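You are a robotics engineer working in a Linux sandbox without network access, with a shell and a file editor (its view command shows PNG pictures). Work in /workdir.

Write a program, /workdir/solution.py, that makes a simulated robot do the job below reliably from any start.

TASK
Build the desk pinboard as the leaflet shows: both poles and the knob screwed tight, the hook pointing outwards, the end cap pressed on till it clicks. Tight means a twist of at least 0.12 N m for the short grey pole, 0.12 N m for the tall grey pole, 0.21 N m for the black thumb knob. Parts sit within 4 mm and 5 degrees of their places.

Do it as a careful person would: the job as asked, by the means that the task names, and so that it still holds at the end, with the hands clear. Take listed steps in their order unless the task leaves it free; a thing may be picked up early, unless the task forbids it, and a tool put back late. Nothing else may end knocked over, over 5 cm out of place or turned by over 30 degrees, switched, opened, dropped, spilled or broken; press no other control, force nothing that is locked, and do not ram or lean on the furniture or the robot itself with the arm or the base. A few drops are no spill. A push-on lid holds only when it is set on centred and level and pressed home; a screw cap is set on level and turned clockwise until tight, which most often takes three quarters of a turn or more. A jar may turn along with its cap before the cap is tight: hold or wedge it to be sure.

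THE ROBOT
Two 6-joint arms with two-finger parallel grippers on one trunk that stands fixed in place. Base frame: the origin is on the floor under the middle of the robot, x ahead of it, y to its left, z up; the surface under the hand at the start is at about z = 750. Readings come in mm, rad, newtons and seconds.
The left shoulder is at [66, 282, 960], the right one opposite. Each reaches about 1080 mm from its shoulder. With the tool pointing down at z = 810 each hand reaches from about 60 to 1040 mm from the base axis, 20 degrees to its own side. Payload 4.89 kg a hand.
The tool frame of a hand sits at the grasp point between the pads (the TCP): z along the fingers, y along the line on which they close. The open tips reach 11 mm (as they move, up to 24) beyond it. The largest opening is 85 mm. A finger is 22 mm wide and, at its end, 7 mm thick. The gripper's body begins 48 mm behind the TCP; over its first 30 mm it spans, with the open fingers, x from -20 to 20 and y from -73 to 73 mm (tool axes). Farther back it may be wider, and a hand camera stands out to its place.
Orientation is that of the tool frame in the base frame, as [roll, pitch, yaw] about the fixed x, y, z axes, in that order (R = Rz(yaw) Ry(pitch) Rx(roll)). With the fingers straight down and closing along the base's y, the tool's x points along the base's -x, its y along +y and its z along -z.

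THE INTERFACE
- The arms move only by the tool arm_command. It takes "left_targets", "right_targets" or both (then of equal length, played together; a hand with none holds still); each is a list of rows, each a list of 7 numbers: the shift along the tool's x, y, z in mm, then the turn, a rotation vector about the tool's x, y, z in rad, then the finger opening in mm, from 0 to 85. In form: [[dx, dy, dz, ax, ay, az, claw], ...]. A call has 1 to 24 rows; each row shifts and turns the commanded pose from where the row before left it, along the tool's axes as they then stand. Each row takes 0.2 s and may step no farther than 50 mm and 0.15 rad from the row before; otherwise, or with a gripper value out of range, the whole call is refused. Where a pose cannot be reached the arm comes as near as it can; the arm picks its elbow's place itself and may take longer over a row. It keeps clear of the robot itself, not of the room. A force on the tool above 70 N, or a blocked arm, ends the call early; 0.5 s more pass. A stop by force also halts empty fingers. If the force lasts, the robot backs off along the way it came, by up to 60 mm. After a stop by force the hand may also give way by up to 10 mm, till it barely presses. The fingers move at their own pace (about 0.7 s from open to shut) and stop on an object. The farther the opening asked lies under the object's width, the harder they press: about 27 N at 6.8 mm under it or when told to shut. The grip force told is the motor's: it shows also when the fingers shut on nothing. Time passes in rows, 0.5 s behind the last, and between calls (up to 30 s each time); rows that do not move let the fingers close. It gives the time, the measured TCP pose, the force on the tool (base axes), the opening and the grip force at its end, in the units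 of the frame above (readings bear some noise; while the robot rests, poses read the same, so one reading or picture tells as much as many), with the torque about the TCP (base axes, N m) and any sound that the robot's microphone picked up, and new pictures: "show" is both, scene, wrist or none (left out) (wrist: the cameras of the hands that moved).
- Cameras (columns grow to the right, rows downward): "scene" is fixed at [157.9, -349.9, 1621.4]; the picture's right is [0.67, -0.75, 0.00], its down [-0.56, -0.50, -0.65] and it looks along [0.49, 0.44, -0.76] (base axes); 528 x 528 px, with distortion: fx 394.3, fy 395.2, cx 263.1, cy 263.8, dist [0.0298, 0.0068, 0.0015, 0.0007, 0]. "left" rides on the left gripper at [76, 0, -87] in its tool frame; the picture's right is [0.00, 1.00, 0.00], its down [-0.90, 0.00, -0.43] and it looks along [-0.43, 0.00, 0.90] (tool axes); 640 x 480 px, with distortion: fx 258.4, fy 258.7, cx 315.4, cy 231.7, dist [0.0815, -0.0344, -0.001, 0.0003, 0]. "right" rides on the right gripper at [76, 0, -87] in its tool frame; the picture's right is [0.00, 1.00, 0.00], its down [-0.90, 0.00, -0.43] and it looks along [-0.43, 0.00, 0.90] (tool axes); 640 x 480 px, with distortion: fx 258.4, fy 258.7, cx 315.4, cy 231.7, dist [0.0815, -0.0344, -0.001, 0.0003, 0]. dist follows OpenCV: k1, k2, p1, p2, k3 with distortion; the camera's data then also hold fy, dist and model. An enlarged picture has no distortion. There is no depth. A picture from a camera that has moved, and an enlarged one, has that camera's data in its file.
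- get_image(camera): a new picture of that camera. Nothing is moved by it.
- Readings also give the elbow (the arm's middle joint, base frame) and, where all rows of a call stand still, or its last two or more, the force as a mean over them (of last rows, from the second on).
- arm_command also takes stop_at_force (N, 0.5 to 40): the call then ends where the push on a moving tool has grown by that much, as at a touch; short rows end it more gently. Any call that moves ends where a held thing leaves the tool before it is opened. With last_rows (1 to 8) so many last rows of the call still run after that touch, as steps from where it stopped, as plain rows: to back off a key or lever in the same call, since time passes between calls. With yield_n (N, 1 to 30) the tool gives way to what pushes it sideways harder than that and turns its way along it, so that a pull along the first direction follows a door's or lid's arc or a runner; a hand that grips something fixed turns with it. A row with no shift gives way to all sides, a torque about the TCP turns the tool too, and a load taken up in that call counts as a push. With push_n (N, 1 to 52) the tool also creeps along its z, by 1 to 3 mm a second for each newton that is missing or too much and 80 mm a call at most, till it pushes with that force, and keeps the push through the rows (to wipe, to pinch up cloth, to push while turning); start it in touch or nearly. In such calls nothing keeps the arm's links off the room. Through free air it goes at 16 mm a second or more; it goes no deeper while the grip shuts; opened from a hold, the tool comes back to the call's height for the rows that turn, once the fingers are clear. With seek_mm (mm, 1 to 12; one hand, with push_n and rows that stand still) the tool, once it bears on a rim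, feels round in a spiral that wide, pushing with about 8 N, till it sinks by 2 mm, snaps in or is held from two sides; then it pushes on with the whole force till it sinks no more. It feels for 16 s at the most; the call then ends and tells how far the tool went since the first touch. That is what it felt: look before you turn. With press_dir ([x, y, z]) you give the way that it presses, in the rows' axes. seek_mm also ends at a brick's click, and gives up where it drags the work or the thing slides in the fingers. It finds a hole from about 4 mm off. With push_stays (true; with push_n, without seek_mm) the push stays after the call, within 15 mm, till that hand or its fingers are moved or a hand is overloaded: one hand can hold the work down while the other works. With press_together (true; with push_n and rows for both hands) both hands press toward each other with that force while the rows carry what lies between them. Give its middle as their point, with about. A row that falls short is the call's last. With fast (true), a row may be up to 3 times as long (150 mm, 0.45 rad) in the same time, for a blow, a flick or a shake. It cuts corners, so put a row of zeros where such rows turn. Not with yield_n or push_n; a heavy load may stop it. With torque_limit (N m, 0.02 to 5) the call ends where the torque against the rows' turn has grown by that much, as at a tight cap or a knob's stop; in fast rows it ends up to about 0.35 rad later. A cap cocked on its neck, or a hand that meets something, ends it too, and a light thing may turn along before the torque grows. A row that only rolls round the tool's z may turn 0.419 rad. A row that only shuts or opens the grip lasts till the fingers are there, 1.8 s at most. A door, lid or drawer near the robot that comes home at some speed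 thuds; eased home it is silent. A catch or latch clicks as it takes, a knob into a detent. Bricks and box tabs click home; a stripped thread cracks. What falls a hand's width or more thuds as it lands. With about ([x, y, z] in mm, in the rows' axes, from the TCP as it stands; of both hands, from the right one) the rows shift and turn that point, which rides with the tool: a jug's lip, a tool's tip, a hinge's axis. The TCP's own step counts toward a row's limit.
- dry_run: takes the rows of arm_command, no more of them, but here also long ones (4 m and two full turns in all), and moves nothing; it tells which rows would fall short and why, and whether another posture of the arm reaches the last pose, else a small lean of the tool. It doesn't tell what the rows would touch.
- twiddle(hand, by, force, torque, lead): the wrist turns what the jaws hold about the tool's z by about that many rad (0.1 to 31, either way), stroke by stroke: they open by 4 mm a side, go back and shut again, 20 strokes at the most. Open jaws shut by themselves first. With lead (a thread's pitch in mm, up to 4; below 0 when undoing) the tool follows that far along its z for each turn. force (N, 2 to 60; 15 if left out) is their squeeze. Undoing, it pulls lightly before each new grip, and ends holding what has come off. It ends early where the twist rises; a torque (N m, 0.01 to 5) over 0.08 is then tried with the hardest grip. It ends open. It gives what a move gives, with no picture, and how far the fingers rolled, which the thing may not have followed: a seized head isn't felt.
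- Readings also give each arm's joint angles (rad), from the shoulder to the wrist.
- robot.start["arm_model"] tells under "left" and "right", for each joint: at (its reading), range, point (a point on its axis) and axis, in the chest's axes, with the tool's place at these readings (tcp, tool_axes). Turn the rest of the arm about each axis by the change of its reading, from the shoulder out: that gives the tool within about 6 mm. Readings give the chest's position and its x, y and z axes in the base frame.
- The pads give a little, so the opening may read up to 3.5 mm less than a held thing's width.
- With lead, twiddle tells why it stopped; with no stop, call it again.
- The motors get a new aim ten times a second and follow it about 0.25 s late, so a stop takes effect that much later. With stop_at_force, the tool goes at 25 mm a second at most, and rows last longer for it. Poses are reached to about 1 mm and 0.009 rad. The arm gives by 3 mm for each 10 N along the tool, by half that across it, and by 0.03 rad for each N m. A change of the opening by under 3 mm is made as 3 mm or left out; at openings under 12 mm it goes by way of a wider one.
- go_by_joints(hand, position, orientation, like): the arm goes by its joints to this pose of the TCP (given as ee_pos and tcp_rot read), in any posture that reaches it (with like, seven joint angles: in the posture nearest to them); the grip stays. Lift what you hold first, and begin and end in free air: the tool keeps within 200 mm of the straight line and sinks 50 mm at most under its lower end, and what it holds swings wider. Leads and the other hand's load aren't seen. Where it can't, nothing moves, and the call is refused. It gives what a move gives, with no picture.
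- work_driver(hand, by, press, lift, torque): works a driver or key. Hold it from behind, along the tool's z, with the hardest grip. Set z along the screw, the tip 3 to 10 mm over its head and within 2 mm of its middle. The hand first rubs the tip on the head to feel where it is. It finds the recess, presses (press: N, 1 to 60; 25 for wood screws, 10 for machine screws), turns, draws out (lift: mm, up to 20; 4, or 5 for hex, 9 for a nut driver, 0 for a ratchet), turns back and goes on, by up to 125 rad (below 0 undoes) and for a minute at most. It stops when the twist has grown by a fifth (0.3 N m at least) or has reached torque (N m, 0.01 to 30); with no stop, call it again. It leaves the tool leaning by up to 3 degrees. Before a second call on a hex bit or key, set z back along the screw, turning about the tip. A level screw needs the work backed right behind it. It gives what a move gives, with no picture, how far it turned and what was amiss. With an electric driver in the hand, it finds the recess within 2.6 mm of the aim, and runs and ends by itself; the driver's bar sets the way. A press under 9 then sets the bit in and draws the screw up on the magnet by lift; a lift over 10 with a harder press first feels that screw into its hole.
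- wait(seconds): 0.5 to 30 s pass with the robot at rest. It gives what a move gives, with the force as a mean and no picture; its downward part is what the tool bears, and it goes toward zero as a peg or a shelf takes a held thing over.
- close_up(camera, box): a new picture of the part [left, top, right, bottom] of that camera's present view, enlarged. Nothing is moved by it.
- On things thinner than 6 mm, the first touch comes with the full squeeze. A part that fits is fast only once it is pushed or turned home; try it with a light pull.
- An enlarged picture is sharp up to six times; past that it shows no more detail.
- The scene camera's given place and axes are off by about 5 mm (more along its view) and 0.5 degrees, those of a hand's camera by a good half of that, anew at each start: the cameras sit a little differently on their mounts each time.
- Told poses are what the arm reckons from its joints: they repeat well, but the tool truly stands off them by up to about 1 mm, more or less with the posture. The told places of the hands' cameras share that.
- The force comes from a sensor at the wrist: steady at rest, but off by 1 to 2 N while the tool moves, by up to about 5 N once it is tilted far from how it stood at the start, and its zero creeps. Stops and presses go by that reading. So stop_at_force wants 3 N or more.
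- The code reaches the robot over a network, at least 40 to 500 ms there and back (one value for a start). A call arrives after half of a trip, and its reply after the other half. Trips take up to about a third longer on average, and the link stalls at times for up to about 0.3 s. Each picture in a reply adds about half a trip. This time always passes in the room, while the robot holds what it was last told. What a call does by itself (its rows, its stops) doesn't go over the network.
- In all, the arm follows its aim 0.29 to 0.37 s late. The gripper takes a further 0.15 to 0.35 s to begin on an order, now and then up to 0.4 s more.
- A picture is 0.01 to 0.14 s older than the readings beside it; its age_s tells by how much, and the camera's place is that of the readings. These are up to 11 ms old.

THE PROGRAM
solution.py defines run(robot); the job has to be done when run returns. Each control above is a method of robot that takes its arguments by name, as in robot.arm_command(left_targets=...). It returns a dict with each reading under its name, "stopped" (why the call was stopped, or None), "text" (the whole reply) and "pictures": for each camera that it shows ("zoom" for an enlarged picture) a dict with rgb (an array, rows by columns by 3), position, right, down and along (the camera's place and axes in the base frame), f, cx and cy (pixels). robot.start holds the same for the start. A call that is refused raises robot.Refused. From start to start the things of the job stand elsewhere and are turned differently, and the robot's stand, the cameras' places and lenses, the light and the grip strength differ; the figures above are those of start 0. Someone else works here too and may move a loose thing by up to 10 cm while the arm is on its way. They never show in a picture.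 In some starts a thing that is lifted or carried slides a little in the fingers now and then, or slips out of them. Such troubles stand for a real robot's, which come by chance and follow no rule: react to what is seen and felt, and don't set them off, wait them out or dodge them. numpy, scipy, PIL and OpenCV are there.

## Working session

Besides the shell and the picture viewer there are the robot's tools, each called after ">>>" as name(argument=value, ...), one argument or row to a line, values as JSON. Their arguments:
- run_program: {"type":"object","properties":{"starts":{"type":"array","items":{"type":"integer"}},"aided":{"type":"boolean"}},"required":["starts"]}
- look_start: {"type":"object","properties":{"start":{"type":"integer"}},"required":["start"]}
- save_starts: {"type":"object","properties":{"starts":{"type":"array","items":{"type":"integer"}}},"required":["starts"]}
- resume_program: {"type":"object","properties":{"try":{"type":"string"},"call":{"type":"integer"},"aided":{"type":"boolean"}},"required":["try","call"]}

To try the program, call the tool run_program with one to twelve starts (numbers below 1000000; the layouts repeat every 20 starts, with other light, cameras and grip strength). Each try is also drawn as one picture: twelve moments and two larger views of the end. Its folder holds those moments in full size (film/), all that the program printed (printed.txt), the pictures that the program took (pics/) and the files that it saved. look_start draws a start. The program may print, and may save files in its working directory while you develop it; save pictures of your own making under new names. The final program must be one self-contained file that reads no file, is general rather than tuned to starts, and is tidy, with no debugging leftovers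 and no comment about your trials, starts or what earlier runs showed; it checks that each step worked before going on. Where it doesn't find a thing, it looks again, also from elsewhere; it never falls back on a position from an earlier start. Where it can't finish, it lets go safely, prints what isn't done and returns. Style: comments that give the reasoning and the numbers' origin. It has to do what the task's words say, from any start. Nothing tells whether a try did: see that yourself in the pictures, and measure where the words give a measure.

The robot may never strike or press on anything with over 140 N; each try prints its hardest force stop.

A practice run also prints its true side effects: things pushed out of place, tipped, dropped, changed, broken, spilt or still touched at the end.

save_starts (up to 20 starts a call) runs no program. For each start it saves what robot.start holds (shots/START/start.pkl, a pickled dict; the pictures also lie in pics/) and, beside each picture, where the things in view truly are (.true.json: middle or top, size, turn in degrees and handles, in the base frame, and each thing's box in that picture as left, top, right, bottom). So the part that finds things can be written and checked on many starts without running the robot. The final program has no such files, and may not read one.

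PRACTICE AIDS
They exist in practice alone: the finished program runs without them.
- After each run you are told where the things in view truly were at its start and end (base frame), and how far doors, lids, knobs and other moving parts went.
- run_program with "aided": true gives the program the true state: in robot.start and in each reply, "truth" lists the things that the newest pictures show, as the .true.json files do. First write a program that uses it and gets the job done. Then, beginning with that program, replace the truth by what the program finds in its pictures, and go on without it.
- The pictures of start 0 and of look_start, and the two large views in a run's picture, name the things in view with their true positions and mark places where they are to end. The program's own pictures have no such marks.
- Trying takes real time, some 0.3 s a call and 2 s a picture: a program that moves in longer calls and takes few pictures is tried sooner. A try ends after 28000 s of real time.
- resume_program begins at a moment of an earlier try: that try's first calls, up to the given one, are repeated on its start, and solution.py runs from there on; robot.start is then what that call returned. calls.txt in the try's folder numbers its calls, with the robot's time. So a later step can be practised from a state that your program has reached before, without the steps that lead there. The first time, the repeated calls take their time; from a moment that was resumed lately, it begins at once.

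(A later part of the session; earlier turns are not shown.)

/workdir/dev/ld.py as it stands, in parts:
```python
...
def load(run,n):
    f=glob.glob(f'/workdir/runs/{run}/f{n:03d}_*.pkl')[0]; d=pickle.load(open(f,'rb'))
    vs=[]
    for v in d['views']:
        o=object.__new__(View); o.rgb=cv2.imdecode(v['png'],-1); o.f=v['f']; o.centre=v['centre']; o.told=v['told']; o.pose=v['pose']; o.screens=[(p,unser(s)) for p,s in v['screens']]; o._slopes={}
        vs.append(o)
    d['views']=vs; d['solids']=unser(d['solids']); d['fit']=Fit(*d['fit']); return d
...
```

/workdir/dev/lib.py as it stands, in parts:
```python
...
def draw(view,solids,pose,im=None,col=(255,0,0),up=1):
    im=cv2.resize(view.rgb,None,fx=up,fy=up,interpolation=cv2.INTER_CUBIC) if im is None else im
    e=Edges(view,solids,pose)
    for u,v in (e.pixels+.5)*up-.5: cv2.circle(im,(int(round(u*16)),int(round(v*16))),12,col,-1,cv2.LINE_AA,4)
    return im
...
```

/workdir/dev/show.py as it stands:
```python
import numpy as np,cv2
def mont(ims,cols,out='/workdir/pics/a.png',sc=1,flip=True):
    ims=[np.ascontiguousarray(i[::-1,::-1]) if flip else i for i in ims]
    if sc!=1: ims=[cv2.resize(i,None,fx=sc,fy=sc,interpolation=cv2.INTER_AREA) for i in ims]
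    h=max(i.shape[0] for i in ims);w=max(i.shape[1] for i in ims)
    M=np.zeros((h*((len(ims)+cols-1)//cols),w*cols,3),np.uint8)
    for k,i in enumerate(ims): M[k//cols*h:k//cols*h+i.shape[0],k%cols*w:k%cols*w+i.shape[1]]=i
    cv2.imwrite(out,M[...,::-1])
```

```bash
cd /workdir && cat src/70_build.py dev/aid.py dev/exp.py dev/trace.py dev/res.py dev/mkres.py dev/lg.sh
```

```text
# ======================================================================================
# The job
# ======================================================================================

# The holes have 0.6 to 1 mm of play. Where two tries at the measured place fail, the
# next ones go round it.
PECKS = [(0, 0)] * 2 + [(radius * math.cos(2.4 * k), radius * math.sin(2.4 * k))
                        for k, radius in enumerate(np.linspace(0.6, 1.6, 8))]
LEANS = np.radians([0, 10, -10, 20, -20, 30, -30, 40, -40, 50, -50])


def wide(hold):
    """The opening with which the fingers come down round a part."""
    return min(hold.width + 22, 85)


class Job(Desk):
    # ---- taking a part ----

    def choose(self, part):
        """The arm, the hold, the grip and the part's turn that suit both ends of its way."""
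        chosen = {}

        def cost(option):
            arm, hold, lean = option
            grip, bodies = grip_pose(hold, lean), self.obstacles(arm, part)
            points = apply(grip, hand_balls(round(hold.width) + 4)[0])
            if min(solid.distance(points).min() for solid in part.solids) < 0.5:
                return math.inf
            take, start = best_spin(arm, part.spins, part.pose, grip, HOVER, wide(hold), bodies)
            if start is None:
                return math.inf
            put, _ = best_spin(arm, part.fits, self.goal(part), grip, part.gates[0].height + SIGHT,
                               hold.width + 12, bodies)
            chosen[option] = arm, hold, grip, start
            return take + put

        options = [(abs(lean) * (3 if part.twist else 1), (arm, hold, lean))
                   for arm, hold, lean in product(self.arms, part.holds, LEANS)]
        _, option = cheapest(options, cost)
        if option is None:
            raise Setback(f"no grip on the {part.name} is in reach and clear of the room")
        return chosen[option]

    def take(self, part):
        for _ in range(4):
            arm, hold, grip, part.pose = self.choose(part)
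            planned = part.pose
            self.travel(arm, raised(planned @ grip, HOVER), wide(hold))
            if not self.measure_loose(arm, part):
                self.search(part)
            elif np.linalg.norm((part.pose - planned)[:3, 3]) < 6:
                break
        else:
            raise Setback(f"the {part.name} does not stay where it was seen")
        arm.move(raised(part.pose @ grip, HOVER - 10))
        if arm.feel_down(HOVER - 10, 5):
            arm.lift(HOVER)
            raise Setback(f"the fingers met something on their way to the {part.name}")
        arm.grip(0)
        if abs(arm.width - hold.width) > 4:
            arm.grip(wide(hold))
            arm.lift(HOVER)
            raise Setback(f"the fingers did not close on the {part.name}")
        # Closing has drawn the part to the middle between the pads.
        arm.part, arm.in_hand, arm.held = part, inverse(arm.pose) @ part.pose, arm.width
        arm.in_hand[1, 3] = inverse(grip)[1, 3]
        arm.lift(HOVER, 12)
        arm.check_hold()
        return arm

    # ---- putting it on ----

    def put_on(self, arm):
        """Bring the held part down on its place as far as it goes by itself."""
        part, grip, gate = arm.part, inverse(arm.in_hand), arm.part.gates[0]
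        over = gate.height + SIGHT
        _, goal = best_spin(arm, part.fits, self.goal(part), grip, over, arm.width + 12, self.obstacles(arm))
        if goal is None:
            raise Setback(f"the {part.name} cannot be brought to its place as it is held")
        self.travel(arm, raised(goal @ grip, over))
        arm.touching = True
        rim = apply(raised(goal, gate.height), gate.point)
        lookouts = self.lookouts(self.other(arm), rim, [part], arm.bodies(goal @ grip, 10))
        for peck in PECKS:
            self.line_up(arm, shifted(goal, (*peck, 0)), gate, rim, lookouts)
            if part.solids is PANEL:
                return Fork(self, arm, goal).lower()
            free = arm.weigh()
            if self.pass_rim(arm, goal, gate.height, free):
                return self.lower(arm, goal, free)
            arm.lift(max(gate.height + 8 - arm.height(goal), 3), 3)
        raise Setback(f"the {part.name} does not find its way over the rim")

    def line_up(self, arm, goal, gate, rim, lookouts):
        """Bring the held part's hole over its rim, and the part square to its place.

        The arm rounds its turns to 0.009 rad, which is 1.7 mm at the tall pole's foot. So
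        the last correction is a mere shift, taken from pictures made after the last turn.
        """
        part = arm.part
        for last in (False, False, True):
            # A part that slides does so along the pads, or turns between them.
            spread = (10, 3, 12, 0.015, 0.12, 0 if part.round else 0.03)
            seen = self.sight(self.other(arm), part, rim, lookouts, spread, arm.pose)
            arm.in_hand = inverse(arm.pose) @ seen
            if last or np.linalg.norm(rotvec(seen[:3, :3].T @ goal[:3, :3])) < 0.009:
                break
            arm.move(raised(goal, arm.height(goal)) @ inverse(arm.in_hand), 5)
            arm.check_hold()
        miss = apply(goal, gate.point) - apply(seen, gate.point)
        arm.move(frame(arm.pose[:3, 3] + miss * [1, 1, 0], arm.aim[:3, :3]), 5)
        arm.check_hold()

    def pass_rim(self, arm, goal, height, free):
        """Feel the way past a rim in small steps; False if the part lands on it."""
        if arm.feel_down(arm.height(goal) - height):
            return False
        while arm.height(goal) > height - 4:
            arm.follow([raised(arm.aim, -1.5)])
            force, torque = arm.weigh() - free
            if force[2] > 3 or np.linalg.norm(torque[:2]) > 0.25:
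                return False
        return True

    def lower(self, arm, goal, free):
        """Go on down to the seat. Where the part rubs, give way: 0.15 mm to the newton."""
        while arm.feel_down(arm.height(goal) + 2) and arm.height(goal) > arm.part.proud + 1.5:
            before = arm.height(goal)
            arm.lift(2)
            arm.move(shifted(arm.aim, 0.15 * (arm.weigh() - free)[0] * [1, 1, 0]))
            if arm.feel_down(4, 2) and arm.height(goal) > before - 0.7:
                break
        arm.check_hold()
        self.let_go(arm)

    def let_go(self, arm):
        part = arm.part
        part.pose = arm.pose @ arm.in_hand
        arm.part, arm.touching = None, False
        self.built.append(part)
        arm.grip(arm.width + 12)

    def back_off(self, arm):
        arm.lift(HOVER)
        self.park(self.other(arm))
        self.park(arm)

    # ---- making it fast ----

    def screw(self, arm, part):
        """Turn the part till it takes half as much again as the task asks for."""
        for _ in range(6):
            arm.read(self.robot.twiddle(hand=arm.hand, by=31, force=15, torque=1.5 * part.twist, lead=1))
            arm.aim, arm.opening = arm.pose, arm.width
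            if arm.reply["stopped"]:
                break
        arm.grip(arm.width + 6)

    def regrip(self, part):
        """Put open fingers round a standing part, along its axis."""
        hold, grip = part.holds[0], grip_pose(part.holds[0], 0)
        at = raised(self.goal(part), part.proud / 2)
        options = [best_spin(arm, part.spins, at, grip, HOVER, wide(hold), self.obstacles(arm, part)) + (arm,)
                   for arm in self.arms]
        _, at, arm = min(options, key=lambda option: option[0])
        if at is None:
            raise Setback(f"no hand gets straight down on the {part.name}")
        self.travel(arm, raised(at @ grip, HOVER), wide(hold))
        found = self.measure(arm, part, at, (3, 3, 3, 0.04, 0.04, 0))
        centre = apply(found.pose, (0, 0, hold.floor)) - hold.floor * UP
        arm.move(raised(frame(centre, at[:3, :3]) @ grip, HOVER - 10))
        arm.feel_down(HOVER - 10, 5)
        return arm

    def press(self, arm, part):
        top = apply(self.goal(part), (0, 0, 20))
        arm.lift(35)
        arm.grip(0)
        arm.move(frame(top + [0, 0, 14] - 24 * arm.aim[:3, 2], arm.aim[:3, :3]))
        arm.feel_down(16, 2)
        for push in (20, 35, 50):
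            arm.follow([arm.aim] * 10, push_n=push, press_dir=[*map(float, -arm.aim[2, :3])])

    def fit_on(self, part):
        arm = self.take(part)
        self.put_on(arm)
        if part.twist:
            if arm.pose[2, 2] > -0.995:
                self.back_off(arm)
                arm = self.regrip(part)
            self.screw(arm, part)
        if part.solids is CAP:
            self.press(arm, part)
        self.back_off(arm)
        part.pose = self.goal(part)
        rim = apply(part.pose, (0, 0, 5))
        witness = self.arms[int(rim[1] < 0)]
        part.pose = self.sight(witness, part, rim, self.lookouts(witness, rim, [part]),
                               (2, 2, 8, 0.02, 0.02, 0 if part.round else 0.1), None)
        self.park(witness)

NAMES={'ledge':('pen ledge',(0,26),750),'short pole':('short grey pole',(0,0),756),'tall pole':('tall grey pole',(0,0),756),'panel':('pink felt panel',(0,0),756),
'spacer':('purple spacer',(0,0),750),'hook':('headset hook',(23.3,0),750),'end cap':('cream end cap',(0,0),750),'shelf':('small maple shelf',(0,0),750),'knob':('black thumb knob',(0,0),750),'cup':('teal pen cup',(0,0),750)}
def room_from_truth(job,T):
    job.base.pose=tpose(T['pinboard base'],(0,23.3))
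    for p in job.parts:
        n,o,z=NAMES[p.name]; p.pose=tpose(T[n],o,z)
    def other(S,P):
        t=Thing('o',S); t.pose=P; job.others.append(t)
    other(POLE_BLOCK,tpose(T['pole block'])); other(PANEL_REST,tpose(T['pink felt panel']))
    w=T['board wiper']['centre'] if 'board wiper' in T else [610,-485]
    other(WIPER,frame((w[0],w[1],750))); other(CARDS,frame((w[0]+140,w[1],750)))
    if 'pinboard leaflet' in T: other(LEAFLET,tpose(T['pinboard leaflet'],(0,-66))@frame(axes=turn(x=-.24)))
    other(LEAFLET,frame((w[0]+235,w[1]-195,750),turn(z=-math.pi/2)@turn(x=-.24)))
    job.walls=[(np.eye(4),[Box((0,2000),(-2000,2000),(600,750))]),(np.eye(4),[Box((0,2000),(w[1]+1078,2000),(0,2500))]),(np.eye(4),[Box((w[0]+410,2000),(-2000,2000),(0,2500))])]
def search(self,part):
    log('SEARCH',part.name)
    r=self.robot.get_image(camera='scene'); T={t['name']:t for t in r['truth']}
    for h in('left','right'): T.update({t['name']:t for t in self.robot.get_image(camera=h)['truth']})
    n,o,z=NAMES[part.name]; log('  truth',T.get(n))
    if n in T: part.pose=tpose(T[n],o,z)
    if 'pole' in n and 'pole block' in T: self.others[0].pose=tpose(T['pole block'])
    if 'panel' in n: self.others[1].pose=tpose(T[n])
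Job.search=search
def run(robot):
    job=Job(robot); JOB.append(job)
    T={t['name']:t for t in robot.start['truth']}
    for a in job.arms:
        a.move(frame((620,250*a.side,1200),DOWN),48); T.update({t['name']:t for t in robot.get_image(camera=a.hand)['truth']}); a.move(job.home(a),48)
    room_from_truth(job,T)
    for a in job.arms:
        job.parts[0].pose=calib(a,job.parts[0].pose); a.move(job.home(a),48)
    for part in job.parts:
        TAG[0]=part.name; log('=====',part.name)
        for k in range(2):
          try: job.fit_on(part); checkpoint(job,part.name); break
          except Setback as e:
            log('SETBACK',e); print('SETBACK',e)
            for a in job.arms:
                a.touching=False
                if a.part and a.width<3: a.part=None; a.grip(60); a.lift(60)
            job.search(part)
            if 'no grip' in str(e): return
            for a in job.arms:
                if a.part: snap('setback',a.look(apply(a.pose,Box(*[(-200,200)]*3).skin(200)))); return
# ---- experiment helpers
import pickle
LOG=open('log.txt','w')
np.set_printoptions(precision=2,suppress=True,linewidth=200)
def log(*a): print(*a,file=LOG,flush=True)
def ps(P): return f"{P[:3,3]} r{np.degrees(rotvec(P[:3,:3]/np.linalg.norm(P[:3,:3],axis=0)))}"
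def tpose(t,off=(0,0),z=750):
    R=turn(z=math.radians(t['yaw'])); return frame(np.array([*t['centre'][:2],z])+R@[*off,0],R)
def corners(solids):
    lo=np.min([s.low for s in solids],0); hi=np.max([s.high for s in solids],0)
    return np.array([[x,y,z] for x in(lo[0],hi[0]) for y in(lo[1],hi[1]) for z in(lo[2],hi[2])])
N=[0]
def snap(tag,view,*bodies):
    im=view.rgb.copy()
    for pose,solids in bodies:
        for u,v in Edges(view,solids,pose,8).pixels: cv2.circle(im,(int(round(u*16)),int(round(v*16))),14,(255,0,0),-1,cv2.LINE_AA,4)
    N[0]+=1; cv2.imwrite(f'v{N[0]:03d}_{tag}.jpg',im[::-1,::-1,::-1])
def st(a,tag):
    r=a.reply; extra=[l for l in r['text'].split('\n') if not l.startswith(('left_','right_','chest','t:','left j','right j'))]
    log(f"  [{tag}] t{r['t']:.0f} p{a.pose[:3,3]} d_aim{a.pose[:3,3]-a.aim[:3,3]} F{a.force} T{a.torque} w{a.width} g{r[a.hand+'_gripper_force']} stop={r['stopped']} {extra}")
def calib(a,Q):
    views=[]; c=apply(Q,(0,-26,0))
    for yaw,dy in((0,0),(-85,0),(85,0),(0,100*a.side)):
        a.move(frame((c[0],c[1]+dy,1060),turn(z=math.radians(yaw))@DOWN),48)
        views.append(a.look(apply(Q,corners(LEDGE)),20))
    a.mount,Q,e=calibrate(LEDGE,Q,views,np.eye(4)); log('cal',a.hand,ps(a.mount),ps(Q),e)
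    return Q
FLAT=(4,4,0.7,0,0,0.03)
def see(a,tag,solids,P,spread=FLAT,about=None,pts=None):
    vs=[a.look(apply(P,p)) for p in (pts or [corners(solids)])]
    f=fit(solids,P,vs,spread,about); log('see',tag,ps(f.pose),f'sup {f.support:.2f} n{f.count} shift',ps(inverse(P)@f.pose))
    for v in vs: snap(tag,v,(f.pose,solids))
    return f.pose
def up(P,d): return shifted(P,(0,0,d))
def near(p,r): return np.array(p)+r*np.array([[1,1,1],[-1,-1,-1],[1,-1,0],[-1,1,0.]])

# ---- dev tracing
import time,traceback
_follow=Arm.follow
def follow(self,poses,**o):
    r=_follow(self,poses,**o)
    miss=np.linalg.norm((self.pose-poses[-1])[:3,3])
    if r or 'push_n' in o or (self.part and self.width<5) or miss>3.5 or 'sound' in self.reply['text']: st(self,f'{self.hand} n{len(poses)} {o} miss{miss:.1f}')
    return r
Arm.follow=follow
_grip=Arm.grip
def grip_(self,w):
    _grip(self,w)
    if w==0: st(self,'shut')
Arm.grip=grip_
def st(a,tag):
    r=a.reply; extra=[l[:110] for l in r['text'].split('\n') if not l.startswith(('left_','right_','chest','t:','left j','right j','stopped in row'))]
    rel=''
    if a.part and JOB: rel='rel '+ps(inverse(JOB[0].goal(a.part))@a.pose@a.in_hand)
    log(f"    [{tag}] t{r['t']:.0f} p{a.pose[:3,3]} F{a.force} T{np.array(r[a.hand+'_ft_torque'])} w{a.width} {rel} {'STOP '+r['stopped'][:75] if r['stopped'] else ''} {extra or ''}")
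JOB=[]
_fit=fit
TAG=['']
def fit(solids,guess,views,spread,about=None):
    f=_fit(solids,guess,views,spread,about)
    k=2 if sys._getframe(1).f_code.co_name=='fit' else 1; who=sys._getframe(k).f_code.co_name; who2=sys._getframe(k+1).f_code.co_name
    if who!='calibrate':
        tag=TAG[0].replace(' ','')+'_'+(who2 if who=='measure' else who).replace('measure_','')
        d=inverse(about if about is not None else frame(guess[:3,3])); 
        log(f'  fit v{N[0]+1} {tag} {ps(f.pose)} sup {f.support:.2f} n{f.count} shift',ps(d@f.pose@inverse(guess)@inverse(d)))
        dump(tag,solids,guess,views,spread,about,f)
        for v in views: snap(tag,v,(f.pose,solids))
    return f
import sys
def ser(solids): return [(type(s).__name__,s.__dict__) for s in solids]
def dump(tag,solids,guess,views,spread,about,f):
    vs=[dict(png=cv2.imencode('.png',v.rgb)[1],f=v.f,centre=v.centre,told=v.told,pose=v.pose,screens=[(p,ser(s)) for p,s in v.screens]) for v in views]
    pickle.dump(dict(solids=ser(solids),guess=guess,views=vs,spread=spread,about=about,fit=tuple(f)),open(f'f{N[0]+1:03d}_{tag}.pkl','wb'))
def wrapm(name):
    f=getattr(Job,name)
    def g(self,*a,**k):
        t=time.process_time(); r=f(self,*a,**k); dt=time.process_time()-t
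        if name=='choose': log(f'  choose {a[0].name}: {r[0].hand} {r[1]} lean {math.degrees(math.acos(min(1,-r[2][2,2]))):.0f} roll {r[0].roll(r[3]@r[2]):.2f} ({dt:.1f}s)')
        if name=='screw': st(a[0],'screwed')
        if name=='lookouts': log(f'  lookouts {a[0].hand}',*[ ((P@a[0].camera)[:3,3]-a[1]).round() for P in r],f'({dt:.1f}s)')
        if name=='sight': log('  SIGHT rel',ps(inverse(self.goal(a[1]))@r),f'({dt:.1f}s)')
        if name=='go' and dt>2: log(f'  go took {dt:.1f}')
        return r
    setattr(Job,name,g)
for n in('choose','screw','go','lookouts','sight'): wrapm(n)

_weigh=Arm.weigh
def weigh(self):
    r=_weigh(self); P=inverse(JOB[0].goal(self.part))@self.pose@self.in_hand if self.part else np.eye(4)
    log(f"    w {P[:3,3]} F{r[0]} T{r[1]}"); return r
Arm.weigh=weigh

def checkpoint(job,tag):
    t=job.robot.wait(seconds=0.5)['t']
    S=dict(t=t,base=job.base.pose,parts={p.name:p.pose for p in job.parts},built=[p.name for p in job.built],
        others=[(o.name,o.pose,ser(o.solids)) for o in job.others],walls=[(p,ser(s)) for p,s in job.walls],
        arms=[dict(aim=a.aim,opening=a.opening,mount=a.mount,camera=a.camera,touching=a.touching,in_hand=a.in_hand,part=a.part and a.part.name,held=a.held) for a in job.arms])
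    pickle.dump(S,open(f'state_{tag.replace(" ","")}.pkl','wb'))

_rings=Fork.rings
def rings(self,s):
    r=_rings(self,s); log(f'  RINGS h{self.height:.0f} shift{self.shift[:2]}',r[0][0],r[0][1],f'{r[1]:.2f} w{self.guide.width}'); return r
Fork.rings=rings

class R:
    def __init__(s,robot):
        s.r=robot; s.start=dict(robot.start)
        s.start['arm_model']={'left':{'point':[[66,282,0]]},'right':{'point':[[66,-282,0]]}}
        s.start['pictures']={h:robot.get_image(camera=h)['pictures'][h] for h in('left','right')}
        s.start['chest position']=[0,0,960]
    def __getattr__(s,n): return getattr(s.r,n)
def unser(L):
    out=[]
    for n,d in L:
        o=object.__new__(globals()[n]); o.__dict__.update(d); out.append(o)
    return out
def restore(robot):
    import base64; S=pickle.loads(base64.b64decode(STATE))
    job=Job(R(robot)); JOB.append(job); P={p.name:p for p in job.parts}
    job.base.pose=S['base']
    for n,p in S['parts'].items(): P[n].pose=p
    job.built=[P[n] for n in S['built']]; job.others=[]
    for n,p,s in S['others']: t=Thing(n,unser(s)); t.pose=p; job.others.append(t)
    job.walls=[(p,unser(s)) for p,s in S['walls']]
    for a,d in zip(job.arms,S['arms']):
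        a.__dict__.update(d); a.part=P.get(d['part'])
    return job
_unser=unser
def unser(L):
    for n,d in L: d.pop('at',None)
    return _unser(L)
import sys,pickle,base64
run,tag=sys.argv[1:3]; b=open(f'/workdir/runs/{run}/state_{tag}.pkl','rb').read(); t=pickle.loads(b)['t']
open('/workdir/dev/_state.py','w').write(f'\nSTATE={base64.b64encode(b)!r}\n')
C=[l.split() for l in open(f'/workdir/runs/{run}/calls.txt')]
print('call',min((c for c in C if c[-1]=='wait'),key=lambda c:abs(float(c[1])-t)),t)
#!/bin/sh
# lg.sh run [from-pattern [to-pattern]]
sed -n "/${2:-.}/,/${3:-NEVER}/p" /workdir/runs/$1/log.txt | sed -e 's/  */ /g; s/\[ /[/g; s/ \]/]/g; s/STOP stopped in row \([0-9]*\).*force on the tool changed.*/STOP\1/; s/{.stop_at_force.: /{/' | cut -c1-${W:-230}
```

```bash
cd /workdir; ls runs; ls runs/026_start13 | head -80; W=260 sh dev/lg.sh 026_start13 | head -70
```

```text
002_start12
003_start12
004_start12
005_start0
005_start1
005_start2
005_start3
005_start4
005_start5
005_start6
005_start7
005_start8
005_start9
006_start12
007_start9
008_start9
009_start9
010_start13
010_start8
010_start9
011_start9
012_start0
012_start13
012_start4
012_start9
013_start0
013_start13
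013_start4
013_start9
014_start13
014_start4
014_start9
015_start13
015_start5
015_start9
016_start13
017_start13
018_start13
018_start14
018_start5
018_start9
019_start0
019_start10
019_start13
019_start9
020_start9
021_start9
022_start9
023_start9
024_start9
025_start9
026_start10
026_start13
026_start5
026_start9
calls.txt
f001_ledge_loose.pkl
f002_ledge_see_board.pkl
f004_ledge_see_board.pkl
f006_ledge_sight.pkl
f010_ledge_see_board.pkl
f012_ledge_see_board.pkl
f014_ledge_sight.pkl
f018_ledge_see_board.pkl
f020_ledge_see_board.pkl
f022_ledge_sight.pkl
f026_ledge_see_board.pkl
f028_ledge_see_board.pkl
f030_ledge_sight.pkl
f034_ledge_see_board.pkl
f036_ledge_see_board.pkl
f038_ledge_sight.pkl
f042_ledge_see_board.pkl
f044_ledge_see_board.pkl
f046_ledge_sight.pkl
f050_ledge_see_board.pkl
f052_ledge_see_board.pkl
f054_ledge_sight.pkl
f058_ledge_see_board.pkl
f060_ledge_see_board.pkl
f062_ledge_sight.pkl
f066_ledge_see_board.pkl
f068_ledge_see_board.pkl
f070_ledge_sight.pkl
f074_ledge_see_board.pkl
f076_ledge_see_board.pkl
f078_ledge_sight.pkl
film
film.png
log.txt
pics
printed.txt
solution.py
v001_ledge_loose.jpg
v002_ledge_see_board.jpg
v003_ledge_see_board.jpg
v004_ledge_see_board.jpg
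v005_ledge_see_board.jpg
v006_ledge_sight.jpg
v007_ledge_sight.jpg
v008_ledge_sight.jpg
v009_ledge_sight.jpg
v010_ledge_see_board.jpg
v011_ledge_see_board.jpg
v012_ledge_see_board.jpg
v013_ledge_see_board.jpg
v014_ledge_sight.jpg
v015_ledge_sight.jpg
v016_ledge_sight.jpg
v017_ledge_sight.jpg
v018_ledge_see_board.jpg
v019_ledge_see_board.jpg
v020_ledge_see_board.jpg
v021_ledge_see_board.jpg
v022_ledge_sight.jpg
v023_ledge_sight.jpg
v024_ledge_sight.jpg
v025_ledge_sight.jpg
v026_ledge_see_board.jpg
v027_ledge_see_board.jpg
v028_ledge_see_board.jpg
v029_ledge_see_board.jpg
v030_ledge_sight.jpg
v031_ledge_sight.jpg
v032_ledge_sight.jpg
v033_ledge_sight.jpg
v034_ledge_see_board.jpg
v035_ledge_see_board.jpg
v036_ledge_see_board.jpg
v037_ledge_see_board.jpg
v038_ledge_sight.jpg
v039_ledge_sight.jpg
v040_ledge_sight.jpg
v041_ledge_sight.jpg
v042_ledge_see_board.jpg
cal left [-0.51 1.05 -3.6] r[0.29 -0.1 -0.15] [602.22 46.79 750.] r[0.01 -0.04 -89.1] 0.307100403070679
cal right [-1.19 -1.19 1.65] r[0.05 -0.4 0.24] [601.89 45.14 750.] r[0.02 -0.07 -89.15] 0.27803875245480836
===== ledge
 choose ledge: left Hold(x=0, y=-39, floor=6, width=48, heading=0) lean 0 roll 1.13 (0.6s)
 fit v1 ledge_loose [601.85 46.51 750.36] r[0.02 -0.07 -89.13] sup 0.88 n488 shift [-0.04 1.37 0.36] r[-0. -0. 0.02]
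 [shut] t56 p[563.2 46.7 777.7] F[-0.9 0.4 1.6] T[0.03 0.09 0.08] w48.1 
 lookouts right [136. -509. 301.] [-342. -197. 229.] (0.7s)
 fit v2 ledge_see_board [725.23 64.42 750.7] r[-0.37 0.04 -88.96] sup 0.74 n491 shift [2.97 -3.88 0.21] r[-0.21 0.26 0.04]
 fit v4 ledge_see_board [722.46 67.93 749.77] r[-0.15 -0.04 -88.74] sup 0.83 n455 shift [-0.4 -0.42 -0.52] r[-0.12 0.07 0.26]
 fit v6 ledge_sight [720.46 66.93 807.94] r[-0.01 0.44 -89.05] sup 0.68 n2030 shift [-1.63 -2.34 -2.23] r[0.45 -0.03 -0.08]
 SIGHT rel [1.44 -1.86 43.94] r[-0.28 0.28 -0.05] (1.5s)
 w [-0.56 -0.22 43.83] F[0.3 0.6 -0.7] T[-0.1 0.04 0.04]
 w [-0.07 0.45 19.11] F[-1.3 1.1 4.5] T[-0.32 -0.17 0.03]
 fit v10 ledge_see_board [722.36 68.03 749.74] r[-0.17 -0.04 -88.73] sup 0.80 n466 shift [-0.53 -0.31 -0.58] r[-0.14 0.08 0.27]
 fit v12 ledge_see_board [724.88 66.66 748.68] r[-0.16 0.16 -88.94] sup 0.82 n418 shift [2.54 -1.75 -1.32] r[-0. 0.2 0.06]
 fit v14 ledge_sight [722.54 68.44 790.43] r[-0.08 0.27 -89.11] sup 0.68 n1915 shift [-0.18 0.15 -0.75] r[-0.06 -0.22 0.07]
 SIGHT rel [-0.03 0.24 26.43] r[-0.22 0.12 -0.11] (1.5s)
 w [0.09 -0.06 26.93] F[-0.1 0.9 -1.] T[-0.13 -0.01 0.04]
 [left n1 {} miss4.0] t92 p[685.4 70.7 808.1] F[-1.6 1.1 6.3] T[-0.18 -0.16 0.04] w48.1 rel [-0.17 0.07 19.88] r[0.29 -0.34 -0.06] 
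 w [-0.17 0.07 19.88] F[-1.7 0.9 6.3] T[-0.18 -0.18 0.05]
 fit v18 ledge_see_board [724.51 68.06 747.77] r[-0.16 0.17 -88.95] sup 0.84 n420 shift [2.21 -0.35 -2.23] r[-0. 0.21 0.05]
 fit v20 ledge_see_board [721.9 67.98 749.8] r[-0.22 -0.01 -88.75] sup 0.79 n468 shift [-0.9 -0.36 -0.55] r[-0.15 0.13 0.25]
 fit v22 ledge_sight [722.12 68.67 789.34] r[-0.03 0.32 -89.18] sup 0.69 n1909 shift [-0.06 0.07 0.19] r[-0.01 0.06 0.06]
 SIGHT rel [-0.26 -0.17 25.34] r[-0.22 0.19 -0.18] (1.4s)
 w [-0.17 -0.28 26.04] F[0.3 0.5 -1.5] T[-0.07 0.05 0.01]
 [left n1 {} miss3.8] t106 p[685.8 70.5 808.1] F[-2. 1. 7.2] T[-0.23 -0.23 0.] w48.1 rel [0.12 0.54 19.69] r[0.3 -0.22 -0.18] 
 w [0.12 0.54 19.69] F[-2. 0.9 7.3] T[-0.22 -0.23 0.01]
 fit v26 ledge_see_board [722.05 68.03 749.67] r[-0.17 -0.02 -88.75] sup 0.80 n480 shift [-0.79 -0.32 -0.61] r[-0.12 0.09 0.25]
 fit v28 ledge_see_board [725. 65.59 749.42] r[-0.14 0.17 -88.97] sup 0.82 n416 shift [2.73 -2.83 -0.53] r[0.02 0.2 0.03]
 fit v30 ledge_sight [722.72 68.98 789.98] r[-0.07 0.09 -89.1] sup 0.69 n1921 shift [0.34 0.05 0.05] r[-0.11 -0.17 -0.07]
 SIGHT rel [-0.56 0.43 25.98] r[-0.1 0.01 -0.1] (1.5s)
 w [-1.18 -0.26 26.58] F[0.3 0.5 -0.7] T[-0.08 0.07 0.02]
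 [left n1 {} miss3.8] t121 p[684.9 70.4 808.1] F[-1.2 0.8 4.1] T[-0.3 -0.18 -0.05] w48.1 rel [-0.18 -0.3 19.65] r[0.3 -0.22 -0.11] 
 w [-0.18 -0.3 19.55] F[-1.4 0.4 4.1] T[-0.21 -0.2 -0.02]
 fit v34 ledge_see_board [724.5 68.31 747.82] r[-0.16 0.17 -88.91] sup 0.84 n420 shift [2.11 -0.1 -2.15] r[0.01 0.21 0.09]
 fit v36 ledge_see_board [722.26 67.74 749.79] r[-0.18 -0.04 -88.73] sup 0.82 n449 shift [-0.62 -0.61 -0.53] r[-0.14 0.08 0.27]
 fit v38 ledge_sight [721.53 68.94 789.57] r[-0.08 0.31 -89.2] sup 0.69 n1922 shift [-0.43 -0.33 0.] r[0.15 0.19 0.1]
 SIGHT rel [-0.54 -0.76 25.57] r[-0.25 0.15 -0.2] (1.4s)
 w [0.37 -0.07 26.17] F[-0.1 0.7 -0.5] T[-0.1 0.01 0.]
 [left n1 {} miss3.7] t135 p[685.9 70. 808.1] F[-1.2 0.5 4.4] T[-0.13 -0.12 0.03] w48.1 rel [0.7 0.3 19.54] r[0.15 -0.14 -0.21] 
 w [0.7 0.3 19.54] F[-1.2 0.9 4.5] T[-0.26 -0.12 0.02]
 fit v42 ledge_see_board [722.21 67.7 749.81] r[-0.17 -0.03 -88.73] sup 0.79 n472 shift [-0.68 -0.65 -0.48] r[-0.13 0.09 0.27]
 fit v44 ledge_see_board [724.34 68.43 747.6] r[-0.16 0.16 -88.92] sup 0.83 n419 shift [1.96 0.02 -2.4] r[-0. 0.21 0.08]
 fit v46 ledge_sight [722.24 68.32 790.08] r[-0.03 0.33 -89.21] sup 0.69 n1917 shift [0.06 0.3 0.31] r[-0.02 0.05 0.]
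 SIGHT rel [0.08 -0.06 26.08] r[-0.23 0.2 -0.21] (1.4s)
 w [-1.14 0.37 27.48] F[0.3 0.3 -0.8] T[-0.02 0.06 0.]
 w [-0.45 0.43 19.15] F[-1.7 0.9 4.6] T[-0.22 -0.22 0.02]
 fit v50 ledge_see_board [724.37 68.43 747.63] r[-0.15 0.17 -88.92] sup 0.83 n420 shift [1.99 0.02 -2.35] r[0.01 0.21 0.08]
 fit v52 ledge_see_board [722.6 67.78 749.98] r[-0.13 -0.05 -88.76] sup 0.81 n463 shift [-0.22 -0.58 -0.29] r[-0.12 0.05 0.24]
 fit v54 ledge_sight [722.27 69.59 790.51] r[-0.03 0.28 -89.24] sup 0.71 n1917 shift [0.11 -0.28 -0.21] r[-0.03 -0.04 0.03]
 SIGHT rel [-1.18 -0. 26.51] r[-0.19 0.16 -0.24] (1.4s)
 w [0.09 -1.42 27.91] F[0. 0.8 -1.2] T[-0.13 0.02 0.02]
 w [0.37 -1.25 18.78] F[1.1 -1.2 4.] T[-0.18 -0.13 -0.01]
 fit v58 ledge_see_board [722.9 67.68 749.92] r[-0.11 -0.01 -88.98] sup 0.70 n443 shift [0.58 -0.69 -0.25] r[-0.07 0.06 0.02]
 fit v60 ledge_see_board [724.51 68.28 747.98] r[-0.16 0.18 -88.93] sup 0.83 n428 shift [2.17 -0.14 -1.98] r[0.01 0.22 0.07]
 fit v62 ledge_sight [720.78 68.84 789.81] r[0.03 0.16 -89.21] sup 0.71 n1925 shift [0.44 -0.04 0.68] r[-0.11 -0.04 -0.03]
 SIGHT rel [-0.46 -1.51 25.81] r[-0.09 0.12 -0.21] (1.4s)
 w [0.48 0.68 27.61] F[0. 0.6 -0.9] T[-0.08 0.04 0.03]
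 w [1.01 1. 19.] F[-0.9 1.1 4.] T[-0.23 -0.1 0.01]
 fit v66 ledge_see_board [724.41 68.5 747.86] r[-0.16 0.17 -88.92] sup 0.85 n415 shift [2.05 0.09 -2.12] r[0.01 0.21 0.08]
 fit v68 ledge_see_board [722.21 67.63 749.76] r[-0.16 -0.08 -88.75] sup 0.81 n488 shift [-0.64 -0.7 -0.6] r[-0.15 0.04 0.25]
 fit v70 ledge_sight [723.21 67.59 791.1] r[-0.06 0.3 -89.21] sup 0.67 n1919 shift [-0.45 0.19 -1.19] r[0.14 0.03 0.01]
 SIGHT rel [0.84 0.9 27.1] r[-0.22 0.15 -0.21] (1.4s)
 w [-1.59 -0.86 28.1] F[0.3 0.6 -1.] T[-0.08 0.08 0.02]
 [left n1 {} miss4.1] t194 p[684.9 71.9 808.1] F[-0.7 1.1 4.7] T[-0.2 -0.1 0.04] w48.1 rel [-1.37 -0.49 19.97] r[0.18 -0.13 -0.22] 
 w [-1.37 -0.39 19.97] F[-0.7 1. 4.7] T[-0.21 -0.1 0.01]
 fit v74 ledge_see_board [722.22 67.64 749.71] r[-0.15 -0.06 -88.75] sup 0.81 n451 shift [-0.63 -0.71 -0.6] r[-0.13 0.06 0.25]
 fit v76 ledge_see_board [724.35 68.18 747.89] r[-0.17 0.16 -88.92] sup 0.84 n430 shift [1.99 -0.22 -2.12] r[-0.01 0.21 0.08]
 fit v78 ledge_sight [721.44 70. 790.34] r[-0.06 0.26 -89.26] sup 0.70 n1927 shift [0.15 -0.08 0.38] r[-0.02 -0.08 0.05]
 SIGHT rel [-1.6 -0.83 26.34] r[-0.2 0.13 -0.26] (1.4s)
```

```bash
cd /workdir && cat dev/m.py dev/ld.py dev/lib.py; python3 dev/m.py 026_start13 4 0.75 14 15 16 17 10 11 12 13
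```

```text
import sys,glob,cv2
sys.path.insert(0,'/workdir/dev')
from show import mont
run=sys.argv[1]; cols=int(sys.argv[2]); sc=float(sys.argv[3])
fs=[f for p in sys.argv[4:] for f in sorted(glob.glob(f'/workdir/runs/{run}/v{p}*.jpg' if not p.isdigit() else f'/workdir/runs/{run}/v{int(p):03d}*.jpg'))]
ims=[]
for f in fs:
    im=cv2.imread(f)[...,::-1].copy(); cv2.putText(im,f.split('/')[-1][:-4],(5,20),0,0.7,(255,255,0),2); ims.append(im)
mont(ims,cols,sc=sc,flip=False)
from lib import *
def unser(L):
    out=[]
    for n,d in L:
        o=object.__new__(globals()[n]); o.__dict__.update(d); out.append(o)
    return out
def load(run,n):
    f=glob.glob(f'/workdir/runs/{run}/f{n:03d}_*.pkl')[0]; d=pickle.load(open(f,'rb'))
    vs=[]
    for v in d['views']:
        o=object.__new__(View); o.rgb=cv2.imdecode(v['png'],-1); o.f=v['f']; o.centre=v['centre']; o.told=v['told']; o.pose=v['pose']; o.screens=[(p,unser(s)) for p,s in v['screens']]; o._slopes={}
        vs.append(o)
    d['views']=vs; d['solids']=unser(d['solids']); d['fit']=Fit(*d['fit']); return d
def ps(P): return f"{P[:3,3]} r{np.degrees(rotvec(P[:3,:3]))}"
import glob,pickle,sys
for f in sorted(glob.glob('/workdir/src/*.py')): exec(compile(open(f).read(),f,'exec'))
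from show import mont
np.set_printoptions(precision=2,suppress=True,linewidth=170)
def draw(view,solids,pose,im=None,col=(255,0,0),up=1):
    im=cv2.resize(view.rgb,None,fx=up,fy=up,interpolation=cv2.INTER_CUBIC) if im is None else im
    e=Edges(view,solids,pose)
    for u,v in (e.pixels+.5)*up-.5: cv2.circle(im,(int(round(u*16)),int(round(v*16))),12,col,-1,cv2.LINE_AA,4)
    return im
def tpose(t,off=(0,0),z=750):
    R=turn(z=math.radians(t['yaw'])); return frame(np.array([*t['centre'][:2],z])+R@[*off,0],R)
```

View /workdir/pics/a.png

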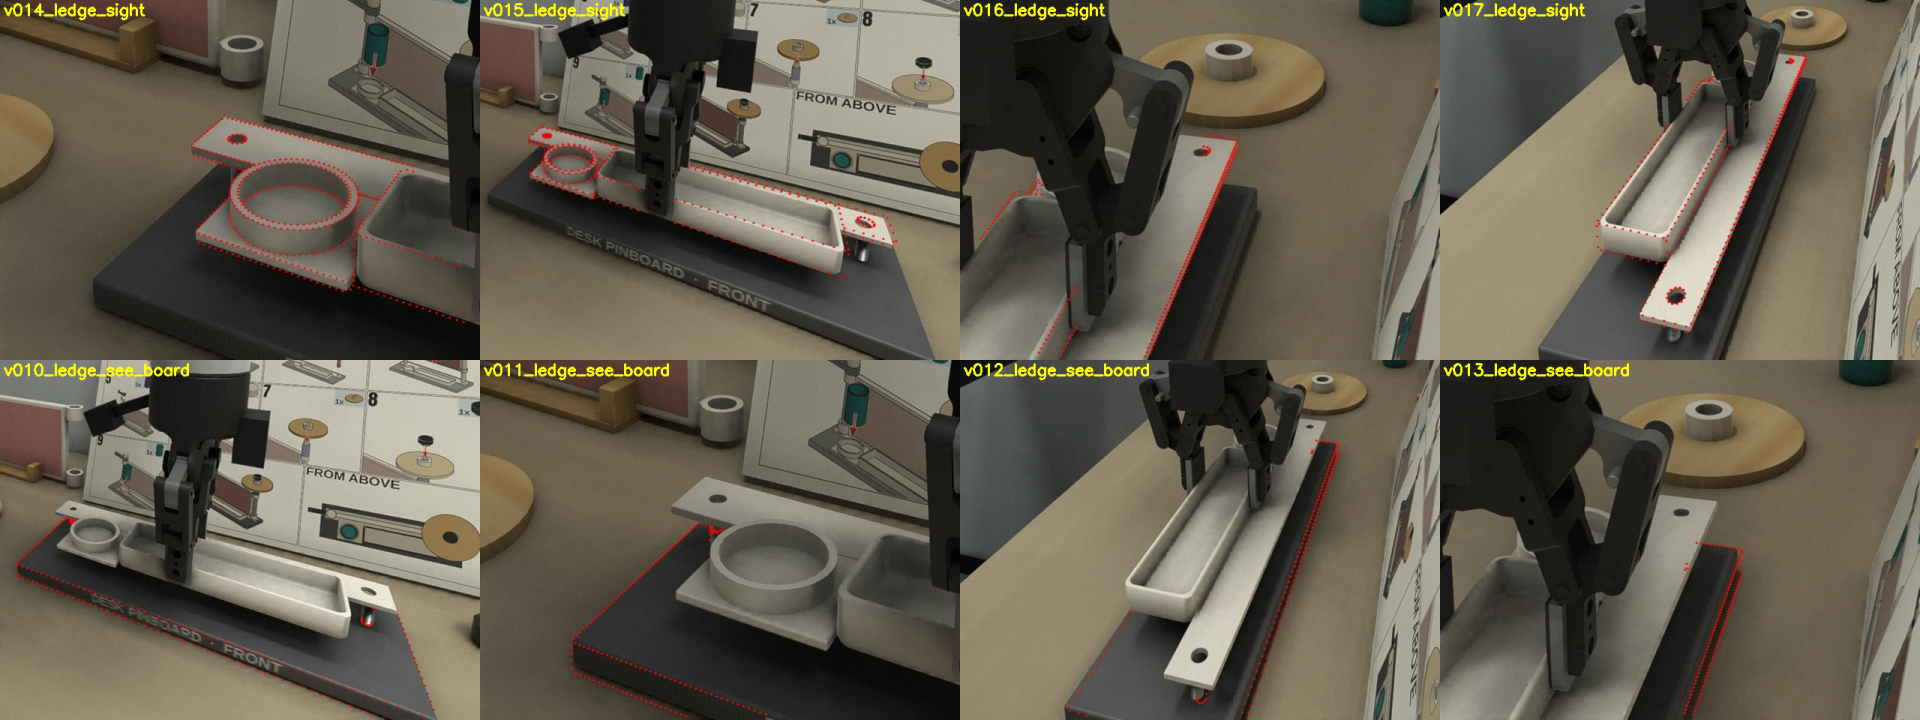

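```bash
cd /workdir && python3 - <<'E'
import json,glob,collections
S=collections.defaultdict(set)
for f in glob.glob('shots/*/pics/*.true.json'):
    d=json.load(open(f)); L=d if isinstance(d,list) else d.get('things',d)
    for t in L: S[t['name']].add(tuple(t['size']))
for k,v in S.items(): print(k,sorted(v))
E
cd dev && python3 - <<'E'
from ld import *
ims=[]
for n in (2,4):
    d=load('026_start13',n)
    for v in d['views']: ims.append(draw(v,d['solids'],d['fit'].pose,up=1.5))
mont(ims,2,sc=1,flip=True)
E
```

```text
Traceback (most recent call last):
  File "<stdin>", line 5, in <module>
KeyError: 'size'
```

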